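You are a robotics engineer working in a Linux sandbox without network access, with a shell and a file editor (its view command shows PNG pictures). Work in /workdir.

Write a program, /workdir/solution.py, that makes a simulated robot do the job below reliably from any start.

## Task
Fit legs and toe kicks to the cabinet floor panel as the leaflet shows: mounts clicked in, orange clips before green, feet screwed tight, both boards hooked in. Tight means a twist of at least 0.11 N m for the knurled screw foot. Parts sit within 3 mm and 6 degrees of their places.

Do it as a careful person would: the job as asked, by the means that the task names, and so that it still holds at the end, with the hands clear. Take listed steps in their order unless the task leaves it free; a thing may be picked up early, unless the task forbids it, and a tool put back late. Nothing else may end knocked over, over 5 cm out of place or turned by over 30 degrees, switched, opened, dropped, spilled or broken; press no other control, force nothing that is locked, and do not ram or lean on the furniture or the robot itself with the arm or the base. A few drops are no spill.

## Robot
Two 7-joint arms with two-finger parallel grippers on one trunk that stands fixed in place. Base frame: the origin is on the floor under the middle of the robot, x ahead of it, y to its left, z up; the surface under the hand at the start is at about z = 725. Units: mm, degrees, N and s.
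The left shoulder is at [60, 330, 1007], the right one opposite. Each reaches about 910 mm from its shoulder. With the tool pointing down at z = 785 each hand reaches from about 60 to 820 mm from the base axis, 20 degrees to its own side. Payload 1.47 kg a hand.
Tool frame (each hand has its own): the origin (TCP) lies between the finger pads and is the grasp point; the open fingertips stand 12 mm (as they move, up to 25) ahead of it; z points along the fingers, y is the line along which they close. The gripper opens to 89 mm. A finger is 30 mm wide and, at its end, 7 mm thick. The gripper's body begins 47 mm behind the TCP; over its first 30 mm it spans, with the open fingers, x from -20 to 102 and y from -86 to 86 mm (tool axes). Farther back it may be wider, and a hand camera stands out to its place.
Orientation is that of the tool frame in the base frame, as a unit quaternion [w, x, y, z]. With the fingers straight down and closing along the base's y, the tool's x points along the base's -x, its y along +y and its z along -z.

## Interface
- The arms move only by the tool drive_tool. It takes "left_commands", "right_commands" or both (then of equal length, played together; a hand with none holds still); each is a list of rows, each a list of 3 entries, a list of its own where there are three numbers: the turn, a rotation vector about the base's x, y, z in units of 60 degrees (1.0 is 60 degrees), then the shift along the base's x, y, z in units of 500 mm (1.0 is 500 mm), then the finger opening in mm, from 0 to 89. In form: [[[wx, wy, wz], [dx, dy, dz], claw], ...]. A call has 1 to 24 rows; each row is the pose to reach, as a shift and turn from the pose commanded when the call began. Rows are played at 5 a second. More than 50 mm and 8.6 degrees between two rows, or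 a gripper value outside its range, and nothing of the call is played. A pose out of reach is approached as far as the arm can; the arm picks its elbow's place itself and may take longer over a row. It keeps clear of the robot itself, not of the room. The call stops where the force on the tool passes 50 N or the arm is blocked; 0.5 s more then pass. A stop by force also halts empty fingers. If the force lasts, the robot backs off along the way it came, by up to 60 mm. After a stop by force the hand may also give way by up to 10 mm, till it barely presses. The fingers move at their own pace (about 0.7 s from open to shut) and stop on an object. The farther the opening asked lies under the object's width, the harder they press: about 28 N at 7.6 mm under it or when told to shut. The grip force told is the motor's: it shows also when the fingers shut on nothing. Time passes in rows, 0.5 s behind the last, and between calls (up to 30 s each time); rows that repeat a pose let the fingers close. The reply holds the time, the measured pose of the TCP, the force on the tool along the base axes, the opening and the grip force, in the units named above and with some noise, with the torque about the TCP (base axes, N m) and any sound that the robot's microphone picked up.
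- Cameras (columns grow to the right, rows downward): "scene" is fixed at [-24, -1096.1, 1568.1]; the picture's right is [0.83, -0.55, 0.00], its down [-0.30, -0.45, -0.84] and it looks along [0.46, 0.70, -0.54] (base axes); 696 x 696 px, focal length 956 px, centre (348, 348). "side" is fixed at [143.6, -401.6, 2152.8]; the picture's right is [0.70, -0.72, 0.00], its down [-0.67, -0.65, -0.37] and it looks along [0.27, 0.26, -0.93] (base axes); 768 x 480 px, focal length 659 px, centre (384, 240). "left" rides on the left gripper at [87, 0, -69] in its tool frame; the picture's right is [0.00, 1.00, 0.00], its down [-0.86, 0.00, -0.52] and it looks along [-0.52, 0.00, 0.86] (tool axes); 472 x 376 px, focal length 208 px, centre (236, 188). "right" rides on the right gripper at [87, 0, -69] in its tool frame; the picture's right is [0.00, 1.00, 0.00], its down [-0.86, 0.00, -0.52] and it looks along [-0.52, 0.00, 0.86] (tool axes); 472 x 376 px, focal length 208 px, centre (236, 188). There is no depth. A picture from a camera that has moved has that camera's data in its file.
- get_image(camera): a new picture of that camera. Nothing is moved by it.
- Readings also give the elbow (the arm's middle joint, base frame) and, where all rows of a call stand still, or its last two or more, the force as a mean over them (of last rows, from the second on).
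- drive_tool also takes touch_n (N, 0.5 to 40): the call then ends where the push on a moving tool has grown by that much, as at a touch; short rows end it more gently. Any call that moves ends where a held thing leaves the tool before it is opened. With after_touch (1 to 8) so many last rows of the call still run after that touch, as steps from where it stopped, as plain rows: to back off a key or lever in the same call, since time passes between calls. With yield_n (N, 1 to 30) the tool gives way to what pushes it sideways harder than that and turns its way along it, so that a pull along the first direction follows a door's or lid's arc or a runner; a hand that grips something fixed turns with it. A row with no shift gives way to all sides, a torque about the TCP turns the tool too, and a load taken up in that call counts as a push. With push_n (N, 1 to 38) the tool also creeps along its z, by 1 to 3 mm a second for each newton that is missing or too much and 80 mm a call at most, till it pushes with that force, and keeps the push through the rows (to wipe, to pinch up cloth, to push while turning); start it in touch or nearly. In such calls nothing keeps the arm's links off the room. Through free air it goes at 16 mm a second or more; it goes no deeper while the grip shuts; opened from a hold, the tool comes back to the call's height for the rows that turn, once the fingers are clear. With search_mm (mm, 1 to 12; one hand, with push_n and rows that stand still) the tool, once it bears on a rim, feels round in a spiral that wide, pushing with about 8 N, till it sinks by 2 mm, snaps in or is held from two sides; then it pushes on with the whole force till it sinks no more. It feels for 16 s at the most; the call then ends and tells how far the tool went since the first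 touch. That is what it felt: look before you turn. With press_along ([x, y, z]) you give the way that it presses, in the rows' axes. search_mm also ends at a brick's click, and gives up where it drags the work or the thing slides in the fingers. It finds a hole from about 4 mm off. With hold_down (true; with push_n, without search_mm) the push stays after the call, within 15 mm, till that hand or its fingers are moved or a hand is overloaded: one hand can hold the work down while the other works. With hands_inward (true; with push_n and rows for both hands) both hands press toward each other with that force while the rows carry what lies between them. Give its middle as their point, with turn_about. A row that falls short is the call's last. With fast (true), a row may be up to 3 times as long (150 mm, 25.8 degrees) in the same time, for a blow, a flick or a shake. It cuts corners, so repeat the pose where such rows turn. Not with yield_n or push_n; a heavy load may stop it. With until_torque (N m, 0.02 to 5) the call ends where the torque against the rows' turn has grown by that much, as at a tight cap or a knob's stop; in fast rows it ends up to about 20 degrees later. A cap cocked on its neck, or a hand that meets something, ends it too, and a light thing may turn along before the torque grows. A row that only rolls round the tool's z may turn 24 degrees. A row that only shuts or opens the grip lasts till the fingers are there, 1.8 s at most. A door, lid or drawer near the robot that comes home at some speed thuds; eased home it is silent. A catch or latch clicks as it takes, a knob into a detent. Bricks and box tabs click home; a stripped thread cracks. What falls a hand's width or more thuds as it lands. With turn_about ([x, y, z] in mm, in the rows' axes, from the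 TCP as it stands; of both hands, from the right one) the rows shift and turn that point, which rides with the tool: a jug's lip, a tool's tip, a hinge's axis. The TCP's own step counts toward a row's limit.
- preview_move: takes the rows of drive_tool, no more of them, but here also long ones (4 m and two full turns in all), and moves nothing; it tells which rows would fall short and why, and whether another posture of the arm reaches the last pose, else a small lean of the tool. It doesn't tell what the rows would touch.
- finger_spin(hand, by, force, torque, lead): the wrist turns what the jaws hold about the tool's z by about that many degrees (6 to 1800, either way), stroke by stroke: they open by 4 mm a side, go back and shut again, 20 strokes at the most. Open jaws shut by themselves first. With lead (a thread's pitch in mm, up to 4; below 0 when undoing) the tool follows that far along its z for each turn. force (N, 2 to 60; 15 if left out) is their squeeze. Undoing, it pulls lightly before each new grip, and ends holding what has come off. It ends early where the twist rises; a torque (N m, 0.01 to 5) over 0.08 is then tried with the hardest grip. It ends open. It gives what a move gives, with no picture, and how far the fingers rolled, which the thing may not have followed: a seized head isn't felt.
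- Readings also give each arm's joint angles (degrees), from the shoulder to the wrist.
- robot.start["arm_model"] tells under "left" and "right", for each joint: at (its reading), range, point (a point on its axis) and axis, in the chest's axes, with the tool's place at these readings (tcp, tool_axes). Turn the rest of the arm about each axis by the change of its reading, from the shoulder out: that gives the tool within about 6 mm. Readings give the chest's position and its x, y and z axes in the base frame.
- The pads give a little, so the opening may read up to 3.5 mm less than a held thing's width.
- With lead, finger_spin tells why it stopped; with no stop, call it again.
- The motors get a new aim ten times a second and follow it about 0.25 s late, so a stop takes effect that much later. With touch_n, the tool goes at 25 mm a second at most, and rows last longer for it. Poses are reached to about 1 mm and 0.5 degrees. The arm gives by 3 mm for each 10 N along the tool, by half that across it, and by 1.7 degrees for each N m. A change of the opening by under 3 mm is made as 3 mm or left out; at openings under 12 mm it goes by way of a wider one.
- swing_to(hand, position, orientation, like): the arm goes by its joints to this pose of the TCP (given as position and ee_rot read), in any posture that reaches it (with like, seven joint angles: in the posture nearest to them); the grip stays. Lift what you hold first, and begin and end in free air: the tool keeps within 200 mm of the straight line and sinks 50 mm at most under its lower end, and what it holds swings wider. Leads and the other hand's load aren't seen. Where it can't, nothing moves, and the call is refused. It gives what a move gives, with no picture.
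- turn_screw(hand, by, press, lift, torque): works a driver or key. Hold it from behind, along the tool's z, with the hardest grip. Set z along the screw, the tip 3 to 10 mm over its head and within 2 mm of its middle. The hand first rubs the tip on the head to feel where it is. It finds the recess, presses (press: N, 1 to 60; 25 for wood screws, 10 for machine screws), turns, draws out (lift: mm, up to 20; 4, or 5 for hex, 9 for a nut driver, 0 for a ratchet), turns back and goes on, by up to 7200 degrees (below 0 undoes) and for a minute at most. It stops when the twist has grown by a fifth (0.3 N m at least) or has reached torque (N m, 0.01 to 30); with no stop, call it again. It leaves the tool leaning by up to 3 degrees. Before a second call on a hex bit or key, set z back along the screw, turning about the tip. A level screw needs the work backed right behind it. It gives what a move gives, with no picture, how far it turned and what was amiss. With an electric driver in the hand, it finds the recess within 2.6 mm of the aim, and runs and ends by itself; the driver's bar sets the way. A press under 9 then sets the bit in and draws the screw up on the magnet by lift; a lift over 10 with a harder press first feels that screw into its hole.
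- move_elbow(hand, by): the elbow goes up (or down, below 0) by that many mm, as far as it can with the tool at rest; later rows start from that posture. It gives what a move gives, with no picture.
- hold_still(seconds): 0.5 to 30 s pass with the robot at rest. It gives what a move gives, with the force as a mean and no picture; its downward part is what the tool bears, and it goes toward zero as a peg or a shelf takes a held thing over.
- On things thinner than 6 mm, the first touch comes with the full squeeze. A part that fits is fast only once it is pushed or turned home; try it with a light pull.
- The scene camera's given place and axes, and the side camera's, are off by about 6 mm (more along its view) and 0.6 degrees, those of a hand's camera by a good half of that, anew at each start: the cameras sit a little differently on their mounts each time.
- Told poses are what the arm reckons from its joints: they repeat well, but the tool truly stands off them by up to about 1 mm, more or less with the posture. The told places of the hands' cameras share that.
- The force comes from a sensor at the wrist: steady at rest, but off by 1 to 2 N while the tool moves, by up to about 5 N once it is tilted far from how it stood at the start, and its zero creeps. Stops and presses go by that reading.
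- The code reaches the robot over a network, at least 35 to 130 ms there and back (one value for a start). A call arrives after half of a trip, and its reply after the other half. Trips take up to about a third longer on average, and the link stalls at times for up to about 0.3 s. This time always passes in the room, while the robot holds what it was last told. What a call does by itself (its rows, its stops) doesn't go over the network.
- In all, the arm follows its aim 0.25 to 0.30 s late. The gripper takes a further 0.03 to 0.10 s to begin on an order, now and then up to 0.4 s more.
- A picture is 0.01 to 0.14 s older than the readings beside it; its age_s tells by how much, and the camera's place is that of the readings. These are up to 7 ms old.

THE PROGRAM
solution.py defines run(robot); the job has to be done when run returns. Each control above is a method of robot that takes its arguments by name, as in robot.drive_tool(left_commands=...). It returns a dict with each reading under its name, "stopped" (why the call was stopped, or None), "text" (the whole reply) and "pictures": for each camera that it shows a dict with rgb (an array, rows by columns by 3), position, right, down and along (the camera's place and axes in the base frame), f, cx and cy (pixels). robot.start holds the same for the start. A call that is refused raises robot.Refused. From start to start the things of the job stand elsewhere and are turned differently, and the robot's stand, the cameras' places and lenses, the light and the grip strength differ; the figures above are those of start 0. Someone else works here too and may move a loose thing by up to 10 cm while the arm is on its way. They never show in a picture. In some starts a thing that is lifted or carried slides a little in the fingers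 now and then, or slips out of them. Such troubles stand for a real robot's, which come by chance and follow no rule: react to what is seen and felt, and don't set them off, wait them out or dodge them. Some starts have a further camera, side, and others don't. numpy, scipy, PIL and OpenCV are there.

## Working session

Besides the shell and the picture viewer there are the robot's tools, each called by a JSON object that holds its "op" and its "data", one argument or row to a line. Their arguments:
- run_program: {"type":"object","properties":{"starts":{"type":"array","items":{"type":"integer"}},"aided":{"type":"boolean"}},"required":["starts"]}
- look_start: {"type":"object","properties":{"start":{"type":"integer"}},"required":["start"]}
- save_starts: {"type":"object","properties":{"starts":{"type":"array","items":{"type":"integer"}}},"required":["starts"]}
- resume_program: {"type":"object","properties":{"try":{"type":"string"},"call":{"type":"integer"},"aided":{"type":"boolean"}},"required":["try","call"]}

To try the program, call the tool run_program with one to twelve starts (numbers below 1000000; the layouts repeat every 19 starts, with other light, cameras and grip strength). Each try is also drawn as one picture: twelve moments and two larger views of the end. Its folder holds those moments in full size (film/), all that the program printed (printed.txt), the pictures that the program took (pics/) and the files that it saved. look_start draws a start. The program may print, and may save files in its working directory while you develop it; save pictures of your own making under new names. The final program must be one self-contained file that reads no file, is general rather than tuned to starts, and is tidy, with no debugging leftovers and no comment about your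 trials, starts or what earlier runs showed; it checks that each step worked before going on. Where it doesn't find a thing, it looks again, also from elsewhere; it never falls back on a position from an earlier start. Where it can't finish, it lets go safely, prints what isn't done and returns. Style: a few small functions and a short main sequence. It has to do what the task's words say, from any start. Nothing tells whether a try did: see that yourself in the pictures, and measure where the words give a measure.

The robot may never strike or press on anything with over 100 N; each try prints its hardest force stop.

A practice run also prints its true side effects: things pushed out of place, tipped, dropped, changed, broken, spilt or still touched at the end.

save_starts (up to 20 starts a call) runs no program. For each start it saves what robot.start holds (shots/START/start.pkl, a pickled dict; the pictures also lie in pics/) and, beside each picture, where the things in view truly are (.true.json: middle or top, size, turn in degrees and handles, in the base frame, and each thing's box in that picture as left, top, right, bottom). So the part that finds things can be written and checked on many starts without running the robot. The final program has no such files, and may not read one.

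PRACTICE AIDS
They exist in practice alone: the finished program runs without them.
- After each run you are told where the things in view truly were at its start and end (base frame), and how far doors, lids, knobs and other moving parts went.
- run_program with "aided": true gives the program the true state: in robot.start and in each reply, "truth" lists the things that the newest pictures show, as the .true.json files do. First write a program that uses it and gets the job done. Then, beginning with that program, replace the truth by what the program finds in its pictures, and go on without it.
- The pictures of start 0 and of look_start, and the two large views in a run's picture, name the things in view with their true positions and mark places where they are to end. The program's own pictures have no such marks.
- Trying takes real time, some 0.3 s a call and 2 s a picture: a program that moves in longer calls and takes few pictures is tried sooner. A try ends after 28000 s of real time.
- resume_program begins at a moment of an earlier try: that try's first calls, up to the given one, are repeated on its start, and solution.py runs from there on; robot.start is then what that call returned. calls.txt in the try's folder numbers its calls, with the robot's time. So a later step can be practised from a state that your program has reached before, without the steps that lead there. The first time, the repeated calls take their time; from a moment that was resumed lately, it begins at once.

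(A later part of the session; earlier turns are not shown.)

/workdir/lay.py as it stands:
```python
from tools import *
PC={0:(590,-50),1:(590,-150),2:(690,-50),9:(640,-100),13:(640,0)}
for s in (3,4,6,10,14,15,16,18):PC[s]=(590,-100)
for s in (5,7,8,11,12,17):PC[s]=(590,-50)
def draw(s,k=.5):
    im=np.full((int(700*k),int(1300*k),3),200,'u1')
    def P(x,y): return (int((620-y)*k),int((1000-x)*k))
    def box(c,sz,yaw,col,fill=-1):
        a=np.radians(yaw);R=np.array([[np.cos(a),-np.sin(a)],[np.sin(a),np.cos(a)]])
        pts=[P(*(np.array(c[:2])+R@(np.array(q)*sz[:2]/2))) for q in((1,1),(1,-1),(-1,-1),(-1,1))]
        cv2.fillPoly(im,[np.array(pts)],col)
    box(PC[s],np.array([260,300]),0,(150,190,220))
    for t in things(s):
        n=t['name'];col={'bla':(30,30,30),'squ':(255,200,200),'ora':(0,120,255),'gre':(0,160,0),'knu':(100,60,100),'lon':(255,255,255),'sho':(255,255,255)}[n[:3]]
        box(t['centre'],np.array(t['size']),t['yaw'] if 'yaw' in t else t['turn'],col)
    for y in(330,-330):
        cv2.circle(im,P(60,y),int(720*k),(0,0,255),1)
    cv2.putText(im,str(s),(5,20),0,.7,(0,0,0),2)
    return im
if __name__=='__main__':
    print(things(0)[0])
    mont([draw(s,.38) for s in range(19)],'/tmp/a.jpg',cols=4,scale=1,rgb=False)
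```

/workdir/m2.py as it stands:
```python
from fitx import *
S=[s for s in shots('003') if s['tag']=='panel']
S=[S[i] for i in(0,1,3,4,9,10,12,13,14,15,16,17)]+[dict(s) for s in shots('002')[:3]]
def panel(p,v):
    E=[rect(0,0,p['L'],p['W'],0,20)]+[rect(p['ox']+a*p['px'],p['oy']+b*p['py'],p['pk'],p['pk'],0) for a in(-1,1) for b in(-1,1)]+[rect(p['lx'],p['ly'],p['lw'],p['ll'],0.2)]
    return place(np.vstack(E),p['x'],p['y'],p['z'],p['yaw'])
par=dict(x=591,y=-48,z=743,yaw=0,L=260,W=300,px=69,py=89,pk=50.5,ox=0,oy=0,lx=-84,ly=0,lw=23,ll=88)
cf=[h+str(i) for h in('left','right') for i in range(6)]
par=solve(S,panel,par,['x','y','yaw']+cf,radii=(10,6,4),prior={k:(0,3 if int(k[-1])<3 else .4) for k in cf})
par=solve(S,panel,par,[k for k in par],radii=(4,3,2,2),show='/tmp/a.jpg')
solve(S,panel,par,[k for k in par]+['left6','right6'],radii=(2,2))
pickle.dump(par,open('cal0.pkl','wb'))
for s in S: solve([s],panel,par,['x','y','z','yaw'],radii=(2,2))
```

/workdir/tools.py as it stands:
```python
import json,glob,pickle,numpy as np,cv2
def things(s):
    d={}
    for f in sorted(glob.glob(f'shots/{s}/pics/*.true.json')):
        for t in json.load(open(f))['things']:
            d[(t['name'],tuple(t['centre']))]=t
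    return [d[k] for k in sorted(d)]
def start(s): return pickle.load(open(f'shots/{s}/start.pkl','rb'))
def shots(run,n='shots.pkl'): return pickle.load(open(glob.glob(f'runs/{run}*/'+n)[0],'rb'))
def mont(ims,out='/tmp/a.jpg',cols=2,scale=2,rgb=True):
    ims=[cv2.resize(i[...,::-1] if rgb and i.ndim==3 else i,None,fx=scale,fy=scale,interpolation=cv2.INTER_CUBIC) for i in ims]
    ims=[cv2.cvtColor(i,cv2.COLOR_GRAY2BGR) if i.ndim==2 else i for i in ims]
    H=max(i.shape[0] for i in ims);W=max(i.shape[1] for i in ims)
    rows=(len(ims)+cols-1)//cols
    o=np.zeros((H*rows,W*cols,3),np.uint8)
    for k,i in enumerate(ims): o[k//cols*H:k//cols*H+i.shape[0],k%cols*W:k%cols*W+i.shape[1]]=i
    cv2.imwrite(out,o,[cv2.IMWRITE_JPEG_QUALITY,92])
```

```bash
cd /workdir; cat src/c_view.py dev.py t1.py t3.py
```

```text
# ---------------------------------------------------------------- seeing

class View:
    """A picture, the pose of its camera, and the bodies (shape, pose) known to stand in it."""

    def __init__(self, picture, correction=np.eye(4), screens=()):
        self.light = (picture['rgb'].astype('f4') / 255) ** 2.2 + .002
        self.focal, self.centre = picture['f'], np.array([picture['cx'], picture['cy']]) - .5
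        told = at(*picture['position'])
        told[:3, :3] = Rotation.from_matrix(np.transpose([picture[k] for k in ('right', 'down', 'along')])).as_matrix()
        self.camera, self.screens = told @ correction, list(screens)

    def pixels(self, points):
        """Of points in the camera's frame."""
        return self.focal * points[..., :2] / np.maximum(points[..., 2:], 1) + self.centre

    def sample(self, pixels):
        return np.maximum(cv2.remap(self.light, pixels.astype('f4'), None, cv2.INTER_CUBIC, borderMode=cv2.BORDER_REPLICATE), .002)

    def sees(self, points, bodies=()):
        pixels = self.pixels(apply(inv(self.camera), points))
        seen = (np.abs(pixels - self.centre) < self.centre - 3).all(1)
        for shape, pose in [*self.screens, *bodies]:
            back = inv(pose)
            seen[seen] = ~shape.hides(apply(back, self.camera[:3, 3]), apply(back, points[seen]))
        return seen

    def profiles(self, edges, relative, radius):
        """For edges at a pose in the camera's frame: their pixels, their normals, and the contrast across them."""
        pixels = self.pixels(apply(relative, edges[:, :3]))
        along = self.pixels(apply(relative, edges[:, :3] + .1 * edges[:, 3:])) - pixels
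        along /= norm(along, axis=1)[:, None] + 1e-9
        normals, steps = along[:, ::-1] * [1, -1], np.arange(-radius - 1, radius + 1.1, .5)
        light = sum(self.sample((pixels + k * along)[:, None] + steps[:, None] * normals[:, None]) for k in (-1, 0, 1)) / 3
        return pixels, normals, 100 * norm(light[:, 2:] - light[:, :-2], axis=2) / light.mean((1, 2))[:, None] ** .7

    def match(self, edges, relative, radius):
        """The picture's nearest strong edge across each model edge: normal, offset along it, and whether one is there."""
        pixels, normals, contrast = self.profiles(edges, relative, radius)
        steps = np.arange(-radius, radius + .1, .5)
        left, middle, right = contrast[:, :-2], contrast[:, 1:-1], contrast[:, 2:]
        peaks = middle * (middle >= left) * (middle > right) * np.exp(-(steps / radius) ** 2)
        best = np.arange(len(edges)), peaks.argmax(1)
        shift = steps[best[1]] + (left - right)[best] / np.minimum(4 * (left + right - 2 * middle)[best], -1e-6)
        return normals, (pixels * normals).sum(1) + shift, peaks[best] > 6


def adjust(sightings, relative, spread, radii):
    """The parameters x, near zero within their spread, that lay each (view, edges) at relative(x, view) on its picture."""
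    spread = np.array(spread, float)
    free, x = np.diag(spread)[spread > 0], np.zeros(len(spread))
    for radius in radii:
        matches = [view.match(edges, relative(x, view), radius) for view, edges in sightings]

        def misses(x):
            return np.concatenate([((view.pixels(apply(relative(x, view), edges[:, :3])) * normals).sum(1) - offsets)[found]
                                   for (view, edges), (normals, offsets, found) in zip(sightings, matches)])
        miss, step = misses(x), np.zeros(len(free))
        slopes = np.transpose([(misses(x + 1e-4 * axis) - miss) / 1e-4 for axis in free])
        for _ in range(5):
            weighted = slopes.T / (1 + ((miss + slopes @ step) / max(.3, radius / 4)) ** 2)
            step = -np.linalg.solve(weighted @ slopes + np.eye(len(free)), weighted @ miss + x[spread > 0] / spread[spread > 0])
        x = x + step @ free
    return x


def plan_view(views, height, corner, size, pitch):
    """The edge directions (doubled angle) that the views agree on in a level plane, on a grid from that corner."""
    grid = np.dstack([*np.meshgrid(*[corner[i] + pitch * np.arange(size[i]) for i in (0, 1)]), np.full(size[::-1], height)])
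    total, count = 0, .5
    for view in views:
        coarse = grid[::4, ::4]
        seen = view.sees(coarse.reshape(-1, 3)).reshape(coarse.shape[:2]).astype('f4')
        seen = cv2.erode(seen, np.ones((3, 3))).repeat(4, 0).repeat(4, 1)[:size[1], :size[0], None]
        plan = 333 * view.sample(view.pixels(apply(inv(view.camera), grid))) ** .3
        gx, gy = (cv2.Sobel(plan, -1, k, 1 - k, scale=1 / 8) for k in (1, 0))
        power = (gx * gx + gy * gy).sum(2, keepdims=True)
        total = total + seen * np.dstack([(gx * gx - gy * gy).sum(2), 2 * (gx * gy).sum(2)]) / (power + 8 ** 2)
        count = count + seen
    return total / count
import glob,time
from tools import *
np.set_printoptions(linewidth=250,suppress=True)
for f in sorted(glob.glob('/workdir/src/*.py')): exec(compile(open(f).read(),f,'exec'))
from lay import PC
RUNS=sorted(p[5:] for p in glob.glob('runs/01[01]_*'))
def toolpose(read,h):
    q=read[h+'_ee_rot'];T=at(*read[h+'_position']);T[:3,:3]=Rotation.from_quat([*q[1:],q[0]]).as_matrix();return T
_G={}
def grip(o):
    o=round(o)
    if o not in _G:_G[o]=Shape(gripper_solids(o),1000)
    return _G[o]
def mkview(s,cal={}):
    h=s['cam'];v=View(s['pic'],cal.get(h,np.eye(4)),[(grip(s['read'][h+'_opening']),toolpose(s['read'],h))] if h in('left','right') else []);v.cam=h;v.rgb=s['pic']['rgb'];v.tag=s['tag'];return v
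def overlay(v,items,zoom=True,size=400):
    """items: list of (edges in base, colour)"""
    U=[v.pixels(apply(inv(v.camera),P[:,:3])) for P,c in items]
    if zoom:
        u=U[0] if len(U[0]) else np.array([[0,0],[400,400.]]);c=(u.max(0)+u.min(0))/2;h=max((u.max(0)-u.min(0)).max()/2*1.4,20);k=size/2/h;W=H=size
    else: c=v.centre;k=size/400;W,H=int(v.rgb.shape[1]*k),int(v.rgb.shape[0]*k)
    A=np.array([[k,0,W/2-k*c[0]],[0,k,H/2-k*c[1]]]);w=cv2.warpAffine((255*(v.rgb/255)**.7).astype('u1'),A,(W,H),flags=cv2.INTER_CUBIC)
    for u,(P,col) in zip(U,items):
        for q in u:
            if np.abs(q).max()<2000: cv2.circle(w,tuple((((q-c)*k+[W/2,H/2])*16).astype(int)),16,col,-1,cv2.LINE_AA,4)
    return w
from dev import *
cals={}
sh=SHAPES['panel'];E=sh.edges[(sh.edges[:,2]>17.9)&(sh.edges[:,5]==0)]
out=[]
for r in RUNS:
    S=shots(r);s0=int(r.split('start')[1])%19;t0=time.time()
    P=at(*PC[s0],725)
    V=[mkview(s) for s in S if s['cam'] in('left','right') and s['tag'] in('start','survey','cal')]
    sg=[(v,E[v.sees(apply(P,E[:,:3]))]) for v in V];sg=[s for s in sg if len(s[1])>30]
    def rel(x,v):
        c=x[6:12] if v.cam=='left' else x[12:]
        return inv(v.camera@rigid(c[:3],c[3:]))@P@rigid(x[:3],x[3:6])
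    x=adjust(sg,rel,[10,10,2,0,0,3]+[4,4,4,.4,.4,.4]*2,(8,8,6,4,3,2,2))
    res=[]
    for v,e in sg:
        n,o,f=v.match(e,rel(x,v),2);res.append(np.median(np.abs((v.pixels(apply(rel(x,v),e[:,:3]))*n).sum(1)-o)[f]))
    print(r,x.round(2),np.round(res,2),round(time.time()-t0,2))
    cals[r]=({'left':rigid(x[6:9],x[9:12]),'right':rigid(x[12:15],x[15:])},P@rigid(x[:3],x[3:6]))
pickle.dump(cals,open('cals.pkl','wb'))
from dev import *
import sys
cals=pickle.load(open('cals.pkl','rb'))
PERIOD={'mount':90,'leg':90,'foot':1,'orange clip':360,'long board':180,'short board':180}
def rim(shape):
    e=shape.edges;return e[(e[:,2]>.75*shape.high[2])&(e[:,5]==0)]
def candidates(kind,views,base,centre,reach,pitch=2.,n=8):
    shape=SHAPES[kind];e=rim(shape)
    if kind=='leg': e=e[(e[:,2]>90)|(np.abs(e[:,:2]).max(1)>14)]
    R=np.hypot(e[:,0],e[:,1]).max();corner=np.array(centre)-reach;size=tuple((2*np.array(reach)/pitch).astype(int))
    L=e[:,2].round();F={z:cv2.GaussianBlur(plan_view(views,base+z,corner,size,pitch).astype('f4'),(0,0),.7) for z in np.unique(L)}
    best=np.full(size[::-1],-1.);arg=best*0;k=int(R/pitch)+2
    for yaw in np.arange(0,PERIOD[kind],np.degrees(1.5*pitch/R)):
        T=at(yaw=yaw);p=apply(T,e[:,:3])[:,:2]/pitch+k;t=apply(T,e[:,3:]);w=np.c_[t[:,1]**2-t[:,0]**2,-2*t[:,0]*t[:,1]]/len(e)
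        sc=0
        for z in F:
            K=np.zeros((2*k+1,2*k+1,2),'f4');m=L==z;np.add.at(K,tuple(p[m].round().astype(int).T[::-1]),w[m])
            sc=sc+sum(cv2.filter2D(np.ascontiguousarray(F[z][...,c]),-1,K[...,c],borderType=cv2.BORDER_CONSTANT) for c in(0,1))
        arg[sc>best]=yaw;best=np.maximum(best,sc)
    out=[];b0=best.copy()
    for _ in range(n):
        i,j=np.unravel_index(best.argmax(),best.shape);out.append((best[i,j],corner[0]+j*pitch,corner[1]+i*pitch,arg[i,j]));cv2.circle(best,(int(j),int(i)),int(30/pitch),-1,-1)
    return out,b0
if __name__=='__main__':
  for r in RUNS:
    S=shots(r);cal,P=cals[r];T=pickle.load(open(f'runs/{r}/truth.pkl','rb'))
    V=[mkview(s,cal) for s in S if s['cam'] in('left','right') and s['tag']=='survey'];t0=time.time();line=''
    for kind,key in(('mount','mount'),('leg','cabinet leg'),('foot','foot'),('orange clip','clip'),('long board','long'),('short board','short')):
        c,b=candidates(kind,V,725+2*('board' in kind),(P[0,3]+60,P[1,3]),(310,560),n=2 if 'board' in kind else 6)
        line+=' | '+kind[:5]
        for sc,x,y,yaw in c:
            d=[(np.hypot(t['centre'][0]-x,t['centre'][1]-y),t['name']) for t in T];dd,nm=min(d)
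            line+=f" {sc*100:.0f}"+('*' if dd<16 and key in nm else nm.split()[-1][0] if dd<25 else '?')
    print(r[4:],line,round(time.time()-t0,1))
```

```bash
cd /workdir; cat t4.py tools.py lay.py mot.py mk.sh solution.py; python3 - <<'E'
import pickle
T=pickle.load(open('runs/010_start1/truth.pkl','rb'))
for t in T: print(t)
E
```

```text
from dev import *
cals=pickle.load(open('cals.pkl','rb'))
def lean(x): return rigid((0,0,0),(0,30+x,0))
for r in RUNS:
    if r[-2:] in('27','32'):continue
    S=shots(r);cal,P=cals[r];P[2,3]=725
    V=[mkview(s,cal) for s in S if s['cam'] in('left','right') and s['tag']=='survey']
    best=[]
    E=Shape(box((0,.5),430,(0,300)),12).edges;E=E[E[:,0]<.1]
    for dx in(215,235):
      for dy in(-45,-20,5):
        for yaw in(-4,0,4):
            L=P@at(dx,dy,0,yaw);sg=[(v,E[v.sees(apply(L@lean(0),E[:,:3]))]) for v in V];sg=[s for s in sg if len(s[1])>5]
            rel=lambda x,v:inv(v.camera)@L@at(x[0],x[1],0,x[2])@lean(x[3])@np.diag([1,1+x[4],1,1])
            x=adjust(sg,rel,[20,20,5,3,.02],(10,8,6,3,2));sup=[]
            for v,e in sg:
                n,o,f=v.match(e,rel(x,v),2);sup+=list(f&(np.abs((v.pixels(apply(rel(x,v),e[:,:3]))*n).sum(1)-o)<1))
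            T=inv(P)@L@at(x[0],x[1],0,x[2]);best.append((np.mean(sup),T[0,3],T[1,3],heading(T[:,0]),30+x[3],430*(1+x[4])))
    best.sort(reverse=True);print(r,np.round(best[0],2),np.round([b[0] for b in best],1))
# ortho mosaics
def ortho(V,z,x0,x1,y0,y1,k):
    X,Y=np.meshgrid(np.arange(x1,x0,-k),np.arange(y1,y0,-k),indexing='ij');G=np.dstack([X,Y,X*0+z]);o=[]
    for v in V:
        im=v.sample(v.pixels(apply(inv(v.camera),G)))**.45*255;m=v.sees(G.reshape(-1,3)).reshape(X.shape);im[~m]=np.nan;o.append(im)
    return np.nan_to_num(np.nanmedian(o,0)).clip(0,255).astype('u1')
ims=[]
for r in('011_start23','011_start35'):
    S=shots(r);cal,P=cals[r];V=[mkview(s,cal) for s in S if s['cam'] in('left','right') and s['tag']=='survey']
    for z in(755,790):
        im=ortho(V,z,P[0,3]-250,P[0,3]+400,P[1,3]-650,P[1,3]+650,1.5)
        for y in range(-600,601,100): cv2.line(im,(int((650-y)/1.5),0),(int((650-y)/1.5),8),(255,0,0));cv2.putText(im,str(y),(int((650-y)/1.5),20),0,.35,(255,255,0))
        ims.append(im)
mont(ims,scale=1)
import json,glob,pickle,numpy as np,cv2
def things(s):
    d={}
    for f in sorted(glob.glob(f'shots/{s}/pics/*.true.json')):
        for t in json.load(open(f))['things']:
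            d[(t['name'],tuple(t['centre']))]=t
    return [d[k] for k in sorted(d)]
def start(s): return pickle.load(open(f'shots/{s}/start.pkl','rb'))
def shots(run,n='shots.pkl'): return pickle.load(open(glob.glob(f'runs/{run}*/'+n)[0],'rb'))
def mont(ims,out='/tmp/a.jpg',cols=2,scale=2,rgb=True):
    ims=[cv2.resize(i[...,::-1] if rgb and i.ndim==3 else i,None,fx=scale,fy=scale,interpolation=cv2.INTER_CUBIC) for i in ims]
    ims=[cv2.cvtColor(i,cv2.COLOR_GRAY2BGR) if i.ndim==2 else i for i in ims]
    H=max(i.shape[0] for i in ims);W=max(i.shape[1] for i in ims)
    rows=(len(ims)+cols-1)//cols
    o=np.zeros((H*rows,W*cols,3),np.uint8)
    for k,i in enumerate(ims): o[k//cols*H:k//cols*H+i.shape[0],k%cols*W:k%cols*W+i.shape[1]]=i
    cv2.imwrite(out,o,[cv2.IMWRITE_JPEG_QUALITY,92])
from tools import *
PC={0:(590,-50),1:(590,-150),2:(690,-50),9:(640,-100),13:(640,0)}
for s in (3,4,6,10,14,15,16,18):PC[s]=(590,-100)
for s in (5,7,8,11,12,17):PC[s]=(590,-50)
def draw(s,k=.5):
    im=np.full((int(700*k),int(1300*k),3),200,'u1')
    def P(x,y): return (int((620-y)*k),int((1000-x)*k))
    def box(c,sz,yaw,col,fill=-1):
        a=np.radians(yaw);R=np.array([[np.cos(a),-np.sin(a)],[np.sin(a),np.cos(a)]])
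        pts=[P(*(np.array(c[:2])+R@(np.array(q)*sz[:2]/2))) for q in((1,1),(1,-1),(-1,-1),(-1,1))]
        cv2.fillPoly(im,[np.array(pts)],col)
    box(PC[s],np.array([260,300]),0,(150,190,220))
    for t in things(s):
        n=t['name'];col={'bla':(30,30,30),'squ':(255,200,200),'ora':(0,120,255),'gre':(0,160,0),'knu':(100,60,100),'lon':(255,255,255),'sho':(255,255,255)}[n[:3]]
        box(t['centre'],np.array(t['size']),t['yaw'] if 'yaw' in t else t['turn'],col)
    for y in(330,-330):
        cv2.circle(im,P(60,y),int(720*k),(0,0,255),1)
    cv2.putText(im,str(s),(5,20),0,.7,(0,0,0),2)
    return im
if __name__=='__main__':
    print(things(0)[0])
    mont([draw(s,.38) for s in range(19)],'/tmp/a.jpg',cols=4,scale=1,rgb=False)
import numpy as np, pickle, time
from scipy.spatial.transform import Rotation as Rot
DOWN=np.diag([-1.,1,-1])
def Rz(a): return Rot.from_euler('z',a,degrees=True).as_matrix()
def Ry(a): return Rot.from_euler('y',a,degrees=True).as_matrix()
def Rx(a): return Rot.from_euler('x',a,degrees=True).as_matrix()
class Bot:
    def __init__(s,robot):
        s.r=robot; s.last=robot.start; s.open={h:s.last[h+'_opening'] for h in('left','right')}; s.shots=[]
    def pose(s,h):
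        q=s.last[h+'_ee_rot']; return np.array(s.last[h+'_position'],float),Rot.from_quat([*q[1:],q[0]]).as_matrix()
    def call(s,name,**k):
        s.last=getattr(s.r,name)(**k); return s.last
    def go(s,h,p,R=None,o=None,step=45,astep=8,hold=0,**k):
        p0,R0=s.pose(h)
        if R is None:R=R0
        if o is not None: s.open[h]=o
        d=np.array(p,float)-p0; w=Rot.from_matrix(R@R0.T).as_rotvec(degrees=True)
        n=int(max(1,np.ceil(np.linalg.norm(d)/step),np.ceil(np.linalg.norm(w)/astep)))
        if n+hold>24:
            f=20/n
            s.go(h,p0+d*f,Rot.from_rotvec(w*f,degrees=True).as_matrix()@R0,o,step,astep,0,**k)
            if s.last['stopped']: return s.last
            return s.go(h,p,R,o,step,astep,hold,**k)
        rows=[[list(w*i/n/60),list(d*i/n/500),float(min(89,s.open[h]))] for i in range(1,n+1)]
        rows+=[rows[-1]]*hold
        return s.call('drive_tool',**{h+'_commands':rows},**k)
    def rel(s,h,d=(0,0,0),w=(0,0,0),o=None,n=1,hold=0,**k):
        if o is not None: s.open[h]=o
        d=np.array(d,float);w=np.array(w,float)
        rows=[[list(w*i/n/60),list(d*i/n/500),float(min(89,s.open[h]))] for i in range(1,n+1)]
        rows+=[rows[-1]]*hold
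        return s.call('drive_tool',**{h+'_commands':rows},**k)
    def shot(s,cam,tag=''):
        r=s.r.get_image(camera=cam)
        s.shots.append(dict(tag=tag,cam=cam,pic=r['pictures'][cam],read={k:v for k,v in r.items() if k!='pictures'}))
        return r
    def save(s,n='shots.pkl'): pickle.dump(s.shots,open(n,'wb'))
    def show(s,h,tag=''):
        l=s.last
        print(tag,'t',l['time_s'],'p',l[h+'_position'],'F',l[h+'_wrist_force'],'T',l[h+'_wrist_torque'],'o',l[h+'_opening'],l[h+'_grip_force'],'q',l[h+'_joint angles'],'stop',(l['stopped'] or '')[:90],{k:v for k,v in l.items() if not k.startswith(('left','right','chest','stopped')) and k not in('text','pictures','time_s','stopped','truth','arm_model')})
#!/bin/bash
cat mot.py $1 > solution.py
import numpy as np, pickle, time
from scipy.spatial.transform import Rotation as Rot
DOWN=np.diag([-1.,1,-1])
def Rz(a): return Rot.from_euler('z',a,degrees=True).as_matrix()
def Ry(a): return Rot.from_euler('y',a,degrees=True).as_matrix()
def Rx(a): return Rot.from_euler('x',a,degrees=True).as_matrix()
class Bot:
    def __init__(s,robot):
        s.r=robot; s.last=robot.start; s.open={h:s.last[h+'_opening'] for h in('left','right')}; s.shots=[]
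    def pose(s,h):
        q=s.last[h+'_ee_rot']; return np.array(s.last[h+'_position'],float),Rot.from_quat([*q[1:],q[0]]).as_matrix()
    def call(s,name,**k):
        s.last=getattr(s.r,name)(**k); return s.last
    def go(s,h,p,R=None,o=None,step=45,astep=8,hold=0,**k):
        p0,R0=s.pose(h)
        if R is None:R=R0
        if o is not None: s.open[h]=o
        d=np.array(p,float)-p0; w=Rot.from_matrix(R@R0.T).as_rotvec(degrees=True)
        n=int(max(1,np.ceil(np.linalg.norm(d)/step),np.ceil(np.linalg.norm(w)/astep)))
        if n+hold>24:
            f=20/n
            s.go(h,p0+d*f,Rot.from_rotvec(w*f,degrees=True).as_matrix()@R0,o,step,astep,0,**k)
            if s.last['stopped']: return s.last
            return s.go(h,p,R,o,step,astep,hold,**k)
        rows=[[list(w*i/n/60),list(d*i/n/500),float(min(89,s.open[h]))] for i in range(1,n+1)]
        rows+=[rows[-1]]*hold
        return s.call('drive_tool',**{h+'_commands':rows},**k)
    def rel(s,h,d=(0,0,0),w=(0,0,0),o=None,n=1,hold=0,**k):
        if o is not None: s.open[h]=o
        d=np.array(d,float);w=np.array(w,float)
        rows=[[list(w*i/n/60),list(d*i/n/500),float(min(89,s.open[h]))] for i in range(1,n+1)]
        rows+=[rows[-1]]*hold
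        return s.call('drive_tool',**{h+'_commands':rows},**k)
    def shot(s,cam,tag=''):
        r=s.r.get_image(camera=cam)
        s.shots.append(dict(tag=tag,cam=cam,pic=r['pictures'][cam],read={k:v for k,v in r.items() if k!='pictures'}))
        return r
    def save(s,n='shots.pkl'): pickle.dump(s.shots,open(n,'wb'))
    def show(s,h,tag=''):
        l=s.last
        print(tag,'t',l['time_s'],'p',l[h+'_position'],'F',l[h+'_wrist_force'],'T',l[h+'_wrist_torque'],'o',l[h+'_opening'],l[h+'_grip_force'],'q',l[h+'_joint angles'],'stop',(l['stopped'] or '')[:90],{k:v for k,v in l.items() if not k.startswith(('left','right','chest','stopped')) and k not in('text','pictures','time_s','stopped','truth','arm_model')})
def ori(psi,tilt): return Rz(psi)@Ry(-tilt)@np.diag([1.,-1,-1])
def quat(R): q=Rot.from_matrix(R).as_quat();return [q[3],*q[:3]]
def run(robot):
    b=Bot(robot);np.set_printoptions(suppress=True,linewidth=200);out=[]
    h='left'
    b.call('swing_to',hand=h,position=[550,200,950],orientation=quat(ori(30,0)),like=[0,0,0,115,0,60,0])
    b.call('hold_still',seconds=1);P,R=b.pose(h);C=np.zeros(3);W=np.zeros(3)
    def mv(d=(0,0,0),w=(0,0,0),**k):
        nonlocal C,W
        b.rel(h,d,w,**k);C=C+d;W=W+w;p,Q=b.pose(h)
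        out.append(f"{C.round(2)} {W.round(2)} | {(p-P).round(1)} {Rot.from_matrix(Q@R.T).as_rotvec(degrees=True).round(1)} {k or ''}")
    for i in range(10): mv((.2,0,0))
    for i in range(8): mv((-.2,0,0))
    for i in range(6): mv((0,.3,0))
    for i in range(6): mv(w=(0,.12,0))
    for i in range(2): mv((0,0,-3),touch_n=3)
    mv((0,0,-20),n=4,touch_n=3);mv((0,0,26));mv((0,0,-10),n=10);mv((0,0,-10),n=2);mv((0,0,20))
    for d in((.3,0,0),(.3,0,0),(0,-.3,0),(0,-.3,0),(-.45,.2,0)):
        mv(np.array(d)+(3,3,0));mv((-3,-3,0))
    open('out.txt','w').write('\n'.join(out))
{'name': 'black leg mount', 'centre': [469.0, 288.0, 740.0], 'size': [50.0, 50.0, 30.0], 'yaw': -23.0, 'tilt': 0, 'foot_top_z': [725.0, 755.0]}
{'name': 'black leg mount', 'centre': [499.0, 63.0, 740.0], 'size': [50.0, 50.0, 30.0], 'yaw': -90.0, 'tilt': 0, 'foot_top_z': [725.0, 755.0]}
{'name': 'black leg mount', 'centre': [612.0, 58.0, 740.0], 'size': [50.0, 50.0, 30.0], 'yaw': -97.0, 'tilt': 0, 'foot_top_z': [725.0, 755.0]}
{'name': 'green kick clip', 'centre': [579.0, -447.0, 732.0], 'size': [40.0, 64.0, 14.0], 'yaw': 77.0, 'tilt': 0, 'foot_top_z': [725.0, 739.0]}
{'name': 'green kick clip', 'centre': [731.0, -438.0, 732.0], 'size': [40.0, 64.0, 14.0], 'yaw': 100.0, 'tilt': 0, 'foot_top_z': [725.0, 739.0]}
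{'name': 'knurled screw foot', 'centre': [416.0, -156.0, 743.0], 'size': [49.0, 49.0, 37.0], 'yaw': -76.0, 'tilt': 0, 'foot_top_z': [725.0, 762.0]}
{'name': 'knurled screw foot', 'centre': [433.0, -480.0, 743.0], 'size': [49.0, 49.0, 37.0], 'yaw': 107.0, 'tilt': 0, 'foot_top_z': [725.0, 762.0]}
{'name': 'knurled screw foot', 'centre': [480.0, -376.0, 743.0], 'size': [49.0, 49.0, 37.0], 'yaw': 58.0, 'tilt': 0, 'foot_top_z': [725.0, 762.0]}
{'name': 'long toe kick', 'centre': [559.0, 137.0, 775.0], 'size': [296.0, 28.0, 100.0], 'yaw': -5.0, 'tilt': 0, 'foot_top_z': [725.0, 825.0]}
{'name': 'orange kick clip', 'centre': [585.0, -365.0, 732.0], 'size': [40.0, 64.0, 14.0], 'yaw': -99.0, 'tilt': 0, 'foot_top_z': [725.0, 739.0]}
{'name': 'orange kick clip', 'centre': [591.0, -632.0, 732.0], 'size': [40.0, 64.0, 14.0], 'yaw': 167.0, 'tilt': 0, 'foot_top_z': [725.0, 739.0]}
{'name': 'short toe kick', 'centre': [610.0, -514.0, 779.0], 'size': [243.0, 28.0, 100.0], 'yaw': -1.0, 'tilt': 0, 'foot_top_z': [729.0, 829.0]}
{'name': 'square cabinet leg', 'centre': [678.0, 206.0, 772.0], 'size': [30.0, 30.0, 95.0], 'yaw': -11.0, 'tilt': 0, 'foot_top_z': [725.0, 820.0]}
{'name': 'square cabinet leg', 'centre': [717.0, 46.0, 772.0], 'size': [30.0, 30.0, 95.0], 'yaw': -131.0, 'tilt': 0, 'foot_top_z': [725.0, 820.0]}
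{'name': 'square cabinet leg', 'centre': [760.0, -113.0, 772.0], 'size': [30.0, 30.0, 95.0], 'yaw': -42.0, 'tilt': 0, 'foot_top_z': [725.0, 820.0]}
{'name': 'square cabinet leg', 'centre': [851.0, 129.0, 772.0], 'size': [30.0, 30.0, 95.0], 'yaw': 54.0, 'tilt': 0, 'foot_top_z': [725.0, 820.0]}
```

View /workdir/start0/pics/000_scene.png

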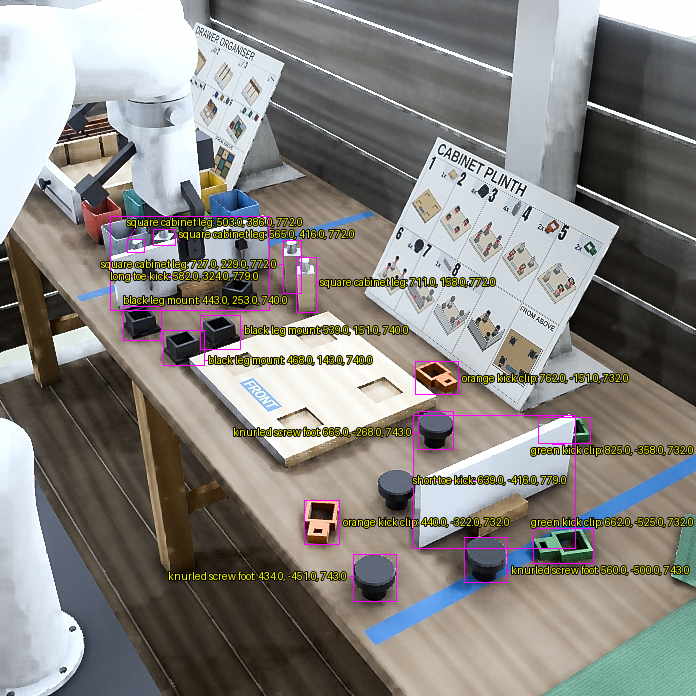

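```bash
cd /workdir; python3 lay.py; python3 - <<'E'
from tools import *
S=shots('011_start23')
print([(s['cam'],s['tag']) for s in S])
mont([s['pic']['rgb'] for s in S if s['tag']=='survey'],'/tmp/b.jpg',cols=4,scale=1)
E
cat e7.py m4.py | head -80
```

```text
{'name': 'black leg mount', 'centre': [443.0, 253.0, 740.0], 'size': [50.0, 50.0, 30.0], 'yaw': 177.0, 'tilt': 0, 'foot_top_z': [725.0, 755.0], 'box': [261, 191, 290, 220]}
[('scene', 'start'), ('right', 'start'), ('left', 'start'), ('side', 'start'), ('left', 'survey'), ('right', 'survey'), ('left', 'survey'), ('right', 'survey'), ('left', 'survey'), ('right', 'survey'), ('left', 'survey'), ('right', 'survey'), ('scene', 'survey'), ('left', 'cal'), ('left', 'cal'), ('right', 'cal'), ('right', 'cal'), ('left', 'black leg mount'), ('right', 'knurled screw foot'), ('left', 'square cabinet leg'), ('right', 'green kick clip'), ('left', 'long toe kick'), ('right', 'short toe kick'), ('left', 'square cabinet leg'), ('right', 'orange kick clip')]
def ori(psi,tilt): return Rz(psi)@Ry(-tilt)@np.diag([1.,-1,-1])
def quat(R): q=Rot.from_matrix(R).as_quat();return [q[3],*q[:3]]
def run(robot):
    b=Bot(robot);np.set_printoptions(suppress=True,linewidth=200);out=[]
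    h='left'
    b.call('swing_to',hand=h,position=[550,200,950],orientation=quat(ori(30,0)),like=[0,0,0,115,0,60,0])
    b.call('hold_still',seconds=1);P,R=b.pose(h);C=np.zeros(3);W=np.zeros(3)
    def mv(d=(0,0,0),w=(0,0,0),**k):
        nonlocal C,W
        b.rel(h,d,w,**k);C=C+d;W=W+w;p,Q=b.pose(h)
        out.append(f"{C.round(2)} {W.round(2)} | {(p-P).round(1)} {Rot.from_matrix(Q@R.T).as_rotvec(degrees=True).round(1)} {k or ''}")
    for i in range(10): mv((.2,0,0))
    for i in range(8): mv((-.2,0,0))
    for i in range(6): mv((0,.3,0))
    for i in range(6): mv(w=(0,.12,0))
    for i in range(2): mv((0,0,-3),touch_n=3)
    mv((0,0,-20),n=4,touch_n=3);mv((0,0,26));mv((0,0,-10),n=10);mv((0,0,-10),n=2);mv((0,0,20))
    for d in((.3,0,0),(.3,0,0),(0,-.3,0),(0,-.3,0),(-.45,.2,0)):
        mv(np.array(d)+(3,3,0));mv((-3,-3,0))
    open('out.txt','w').write('\n'.join(out))
from fitx import *
S=shots('002');S3=shots('003');cal=pickle.load(open('cal0.pkl','rb'))
exec(open('m2.py').read().split('par=dict')[0].split("[:3]]\n")[1])
P=[s for s in S3 if s['tag']=='panel'];P=[P[i] for i in(0,1,9,10,12,13,14,15,16,17)]+S[:3]
cal.update(z=743,L=260,W=300,px=70,py=90,ox=0,oy=0,ly=0)
cf=[h+str(i) for h in('left','right') for i in range(6)]
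cal=solve(P,panel,cal,['x','y','yaw','pk','lx','lw','ll']+cf,radii=(3,2,2))
pickle.dump(cal,open('cal1.pkl','wb'))
cal={k:cal[k] for k in cf}
def mount(p,v):
    E=[rect(0,0,p['wo'],p['wo'],p['h']),rect(0,0,p['wi'],p['wi'],p['h'])]
    return place(np.vstack(E),p['x'],p['y'],725,p['yaw'])
solve([S[7],S[8],S[0],S[11]],mount,{**cal,'x':468,'y':143,'yaw':0,'wo':40,'wi':30.5,'h':30},['x','y','yaw','wo','wi','h'],radii=(3,2,1.5),show='/tmp/1.jpg')
def clip(p,v):
    w,e,l=p['w']/2,p['e']/2,p['l']
    E=[loop([(-w,w),(w,w),(w,-w),(e,-w),(e,-l),(-e,-l),(-e,-w),(-w,-w)],p['h'],4),rect(0,0,p['wi'],p['wi'],p['h']),rect(0,-p['d'],p['hx'],p['hy'],p['h'],3)]
    return place(np.vstack(E),p['x'],p['y'],725,p['yaw'])
solve([S[5],S[6],S[0]],clip,{**cal,'x':447.5,'y':-312.7,'yaw':-39,'w':40,'wi':30.8,'e':25,'l':44,'d':34,'hx':8,'hy':8,'h':14},['x','y','yaw','w','wi','e','l','d','hx','hy','h'],radii=(3,2,1.5),show='/tmp/2.jpg')
def leg(p,v):
    E=[rect(0,0,p['w'],p['w'],p['h']),circ(p['r'],p['H'])]
    return place(np.vstack(E),p['x'],p['y'],725,p['yaw'])
solve([S[9],S[10],S[11],S[1]],leg,{**cal,'x':711,'y':158,'yaw':152,'w':30,'h':80,'r':8,'H':95},['x','y','yaw','w','h','r','H'],radii=(3,2,1.5),show='/tmp/3.jpg')
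def foot(p,v):
    E=[circ(p['r'],p['H'])]
    return place(np.vstack(E),p['x'],p['y'],725,0)
solve([S[5],S[6]],foot,{**cal,'x':434,'y':-451,'r':24,'H':37},['x','y','r','H'],radii=(3,2,1.5),show='/tmp/4.jpg')
mont([cv2.imread(f'/tmp/{i}.jpg') for i in(1,2,3,4)],cols=1,scale=.8,rgb=False)
```

View /tmp/a.jpg

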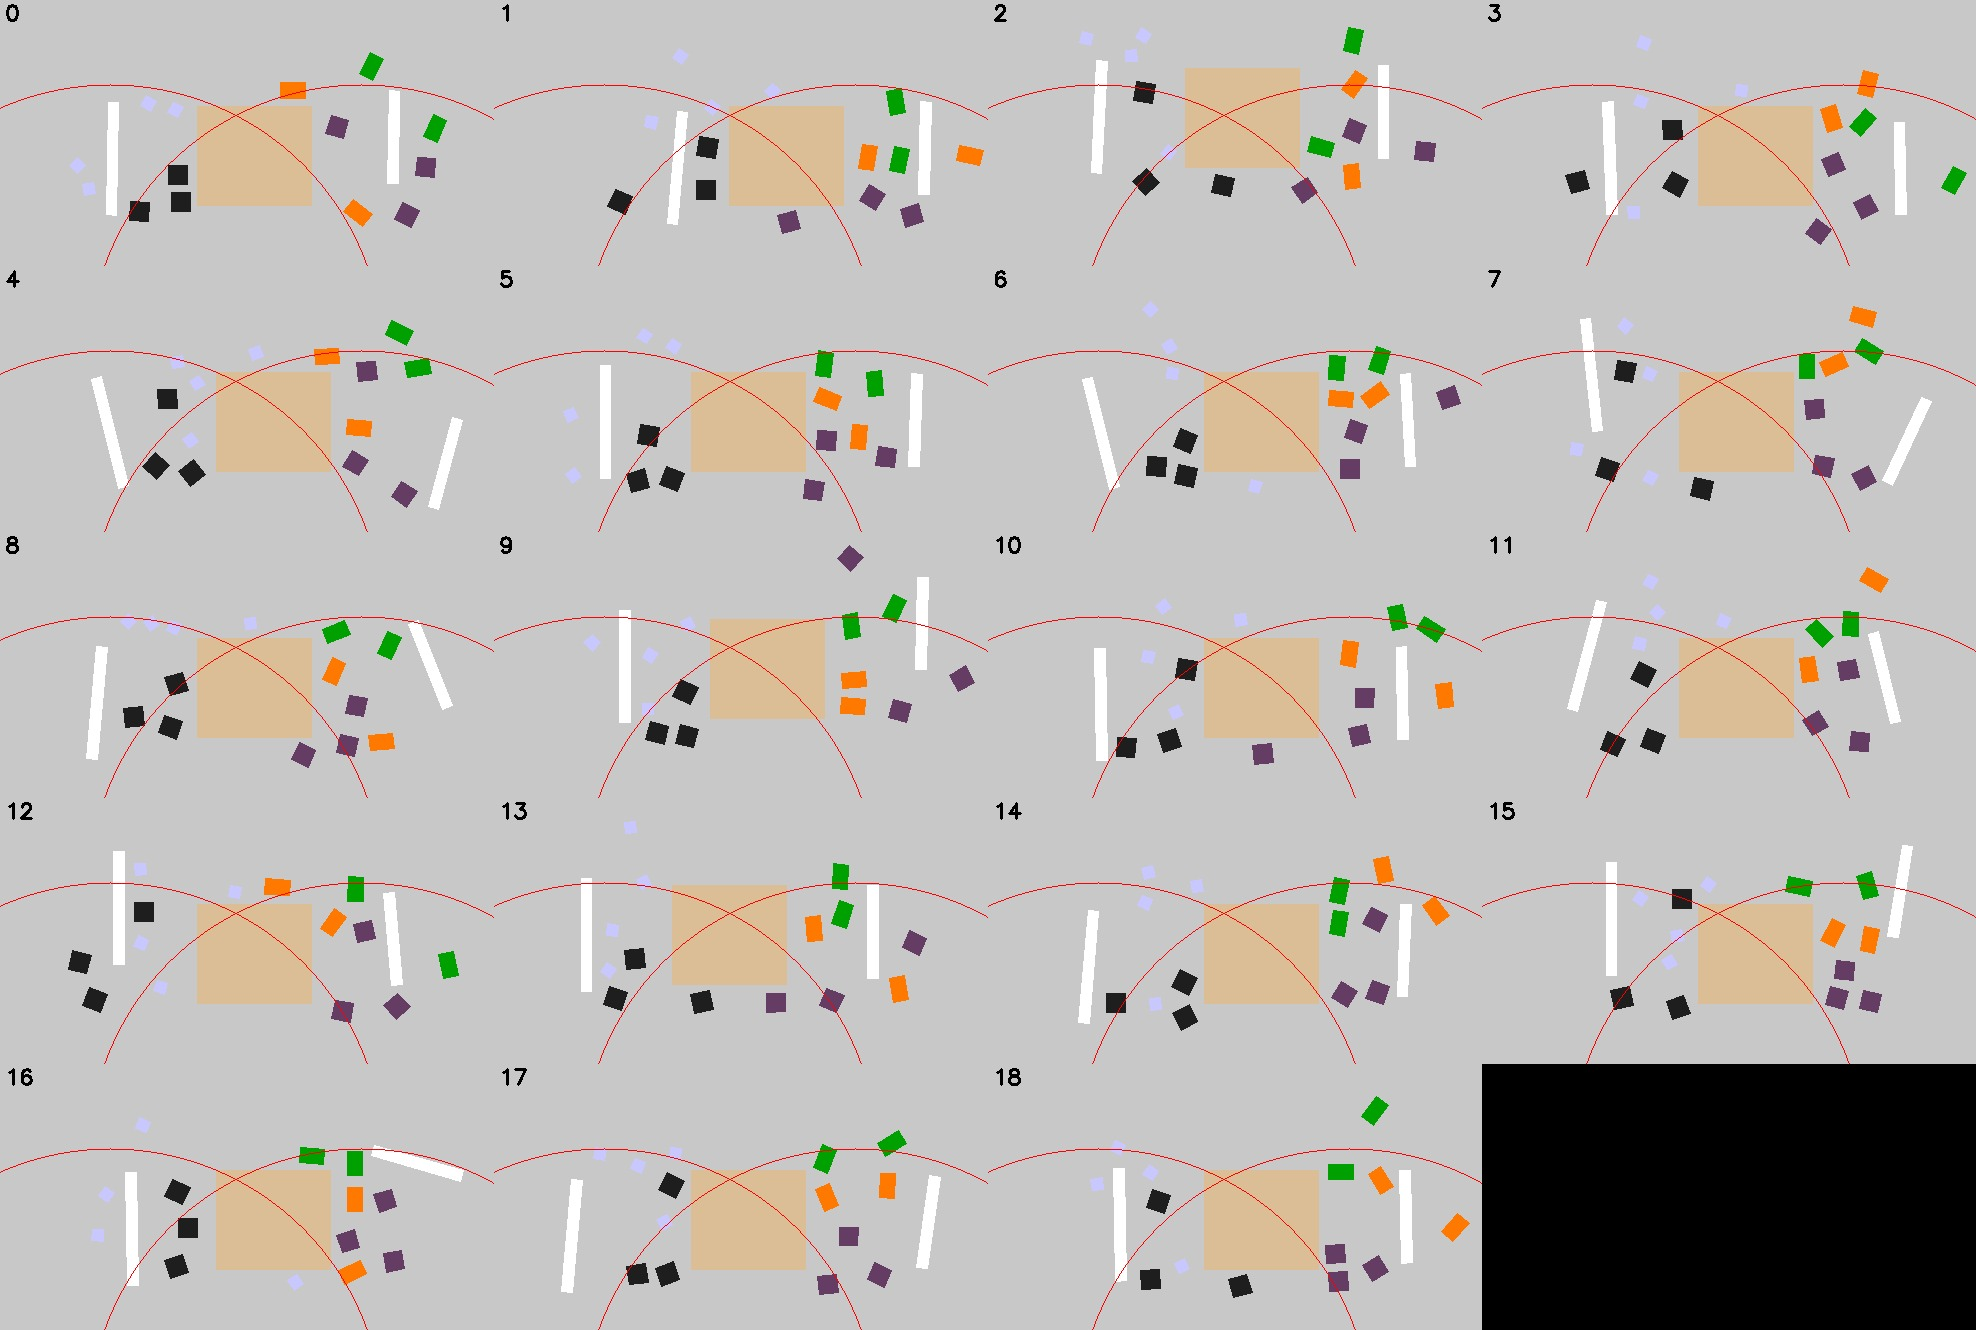

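View /tmp/b.jpg

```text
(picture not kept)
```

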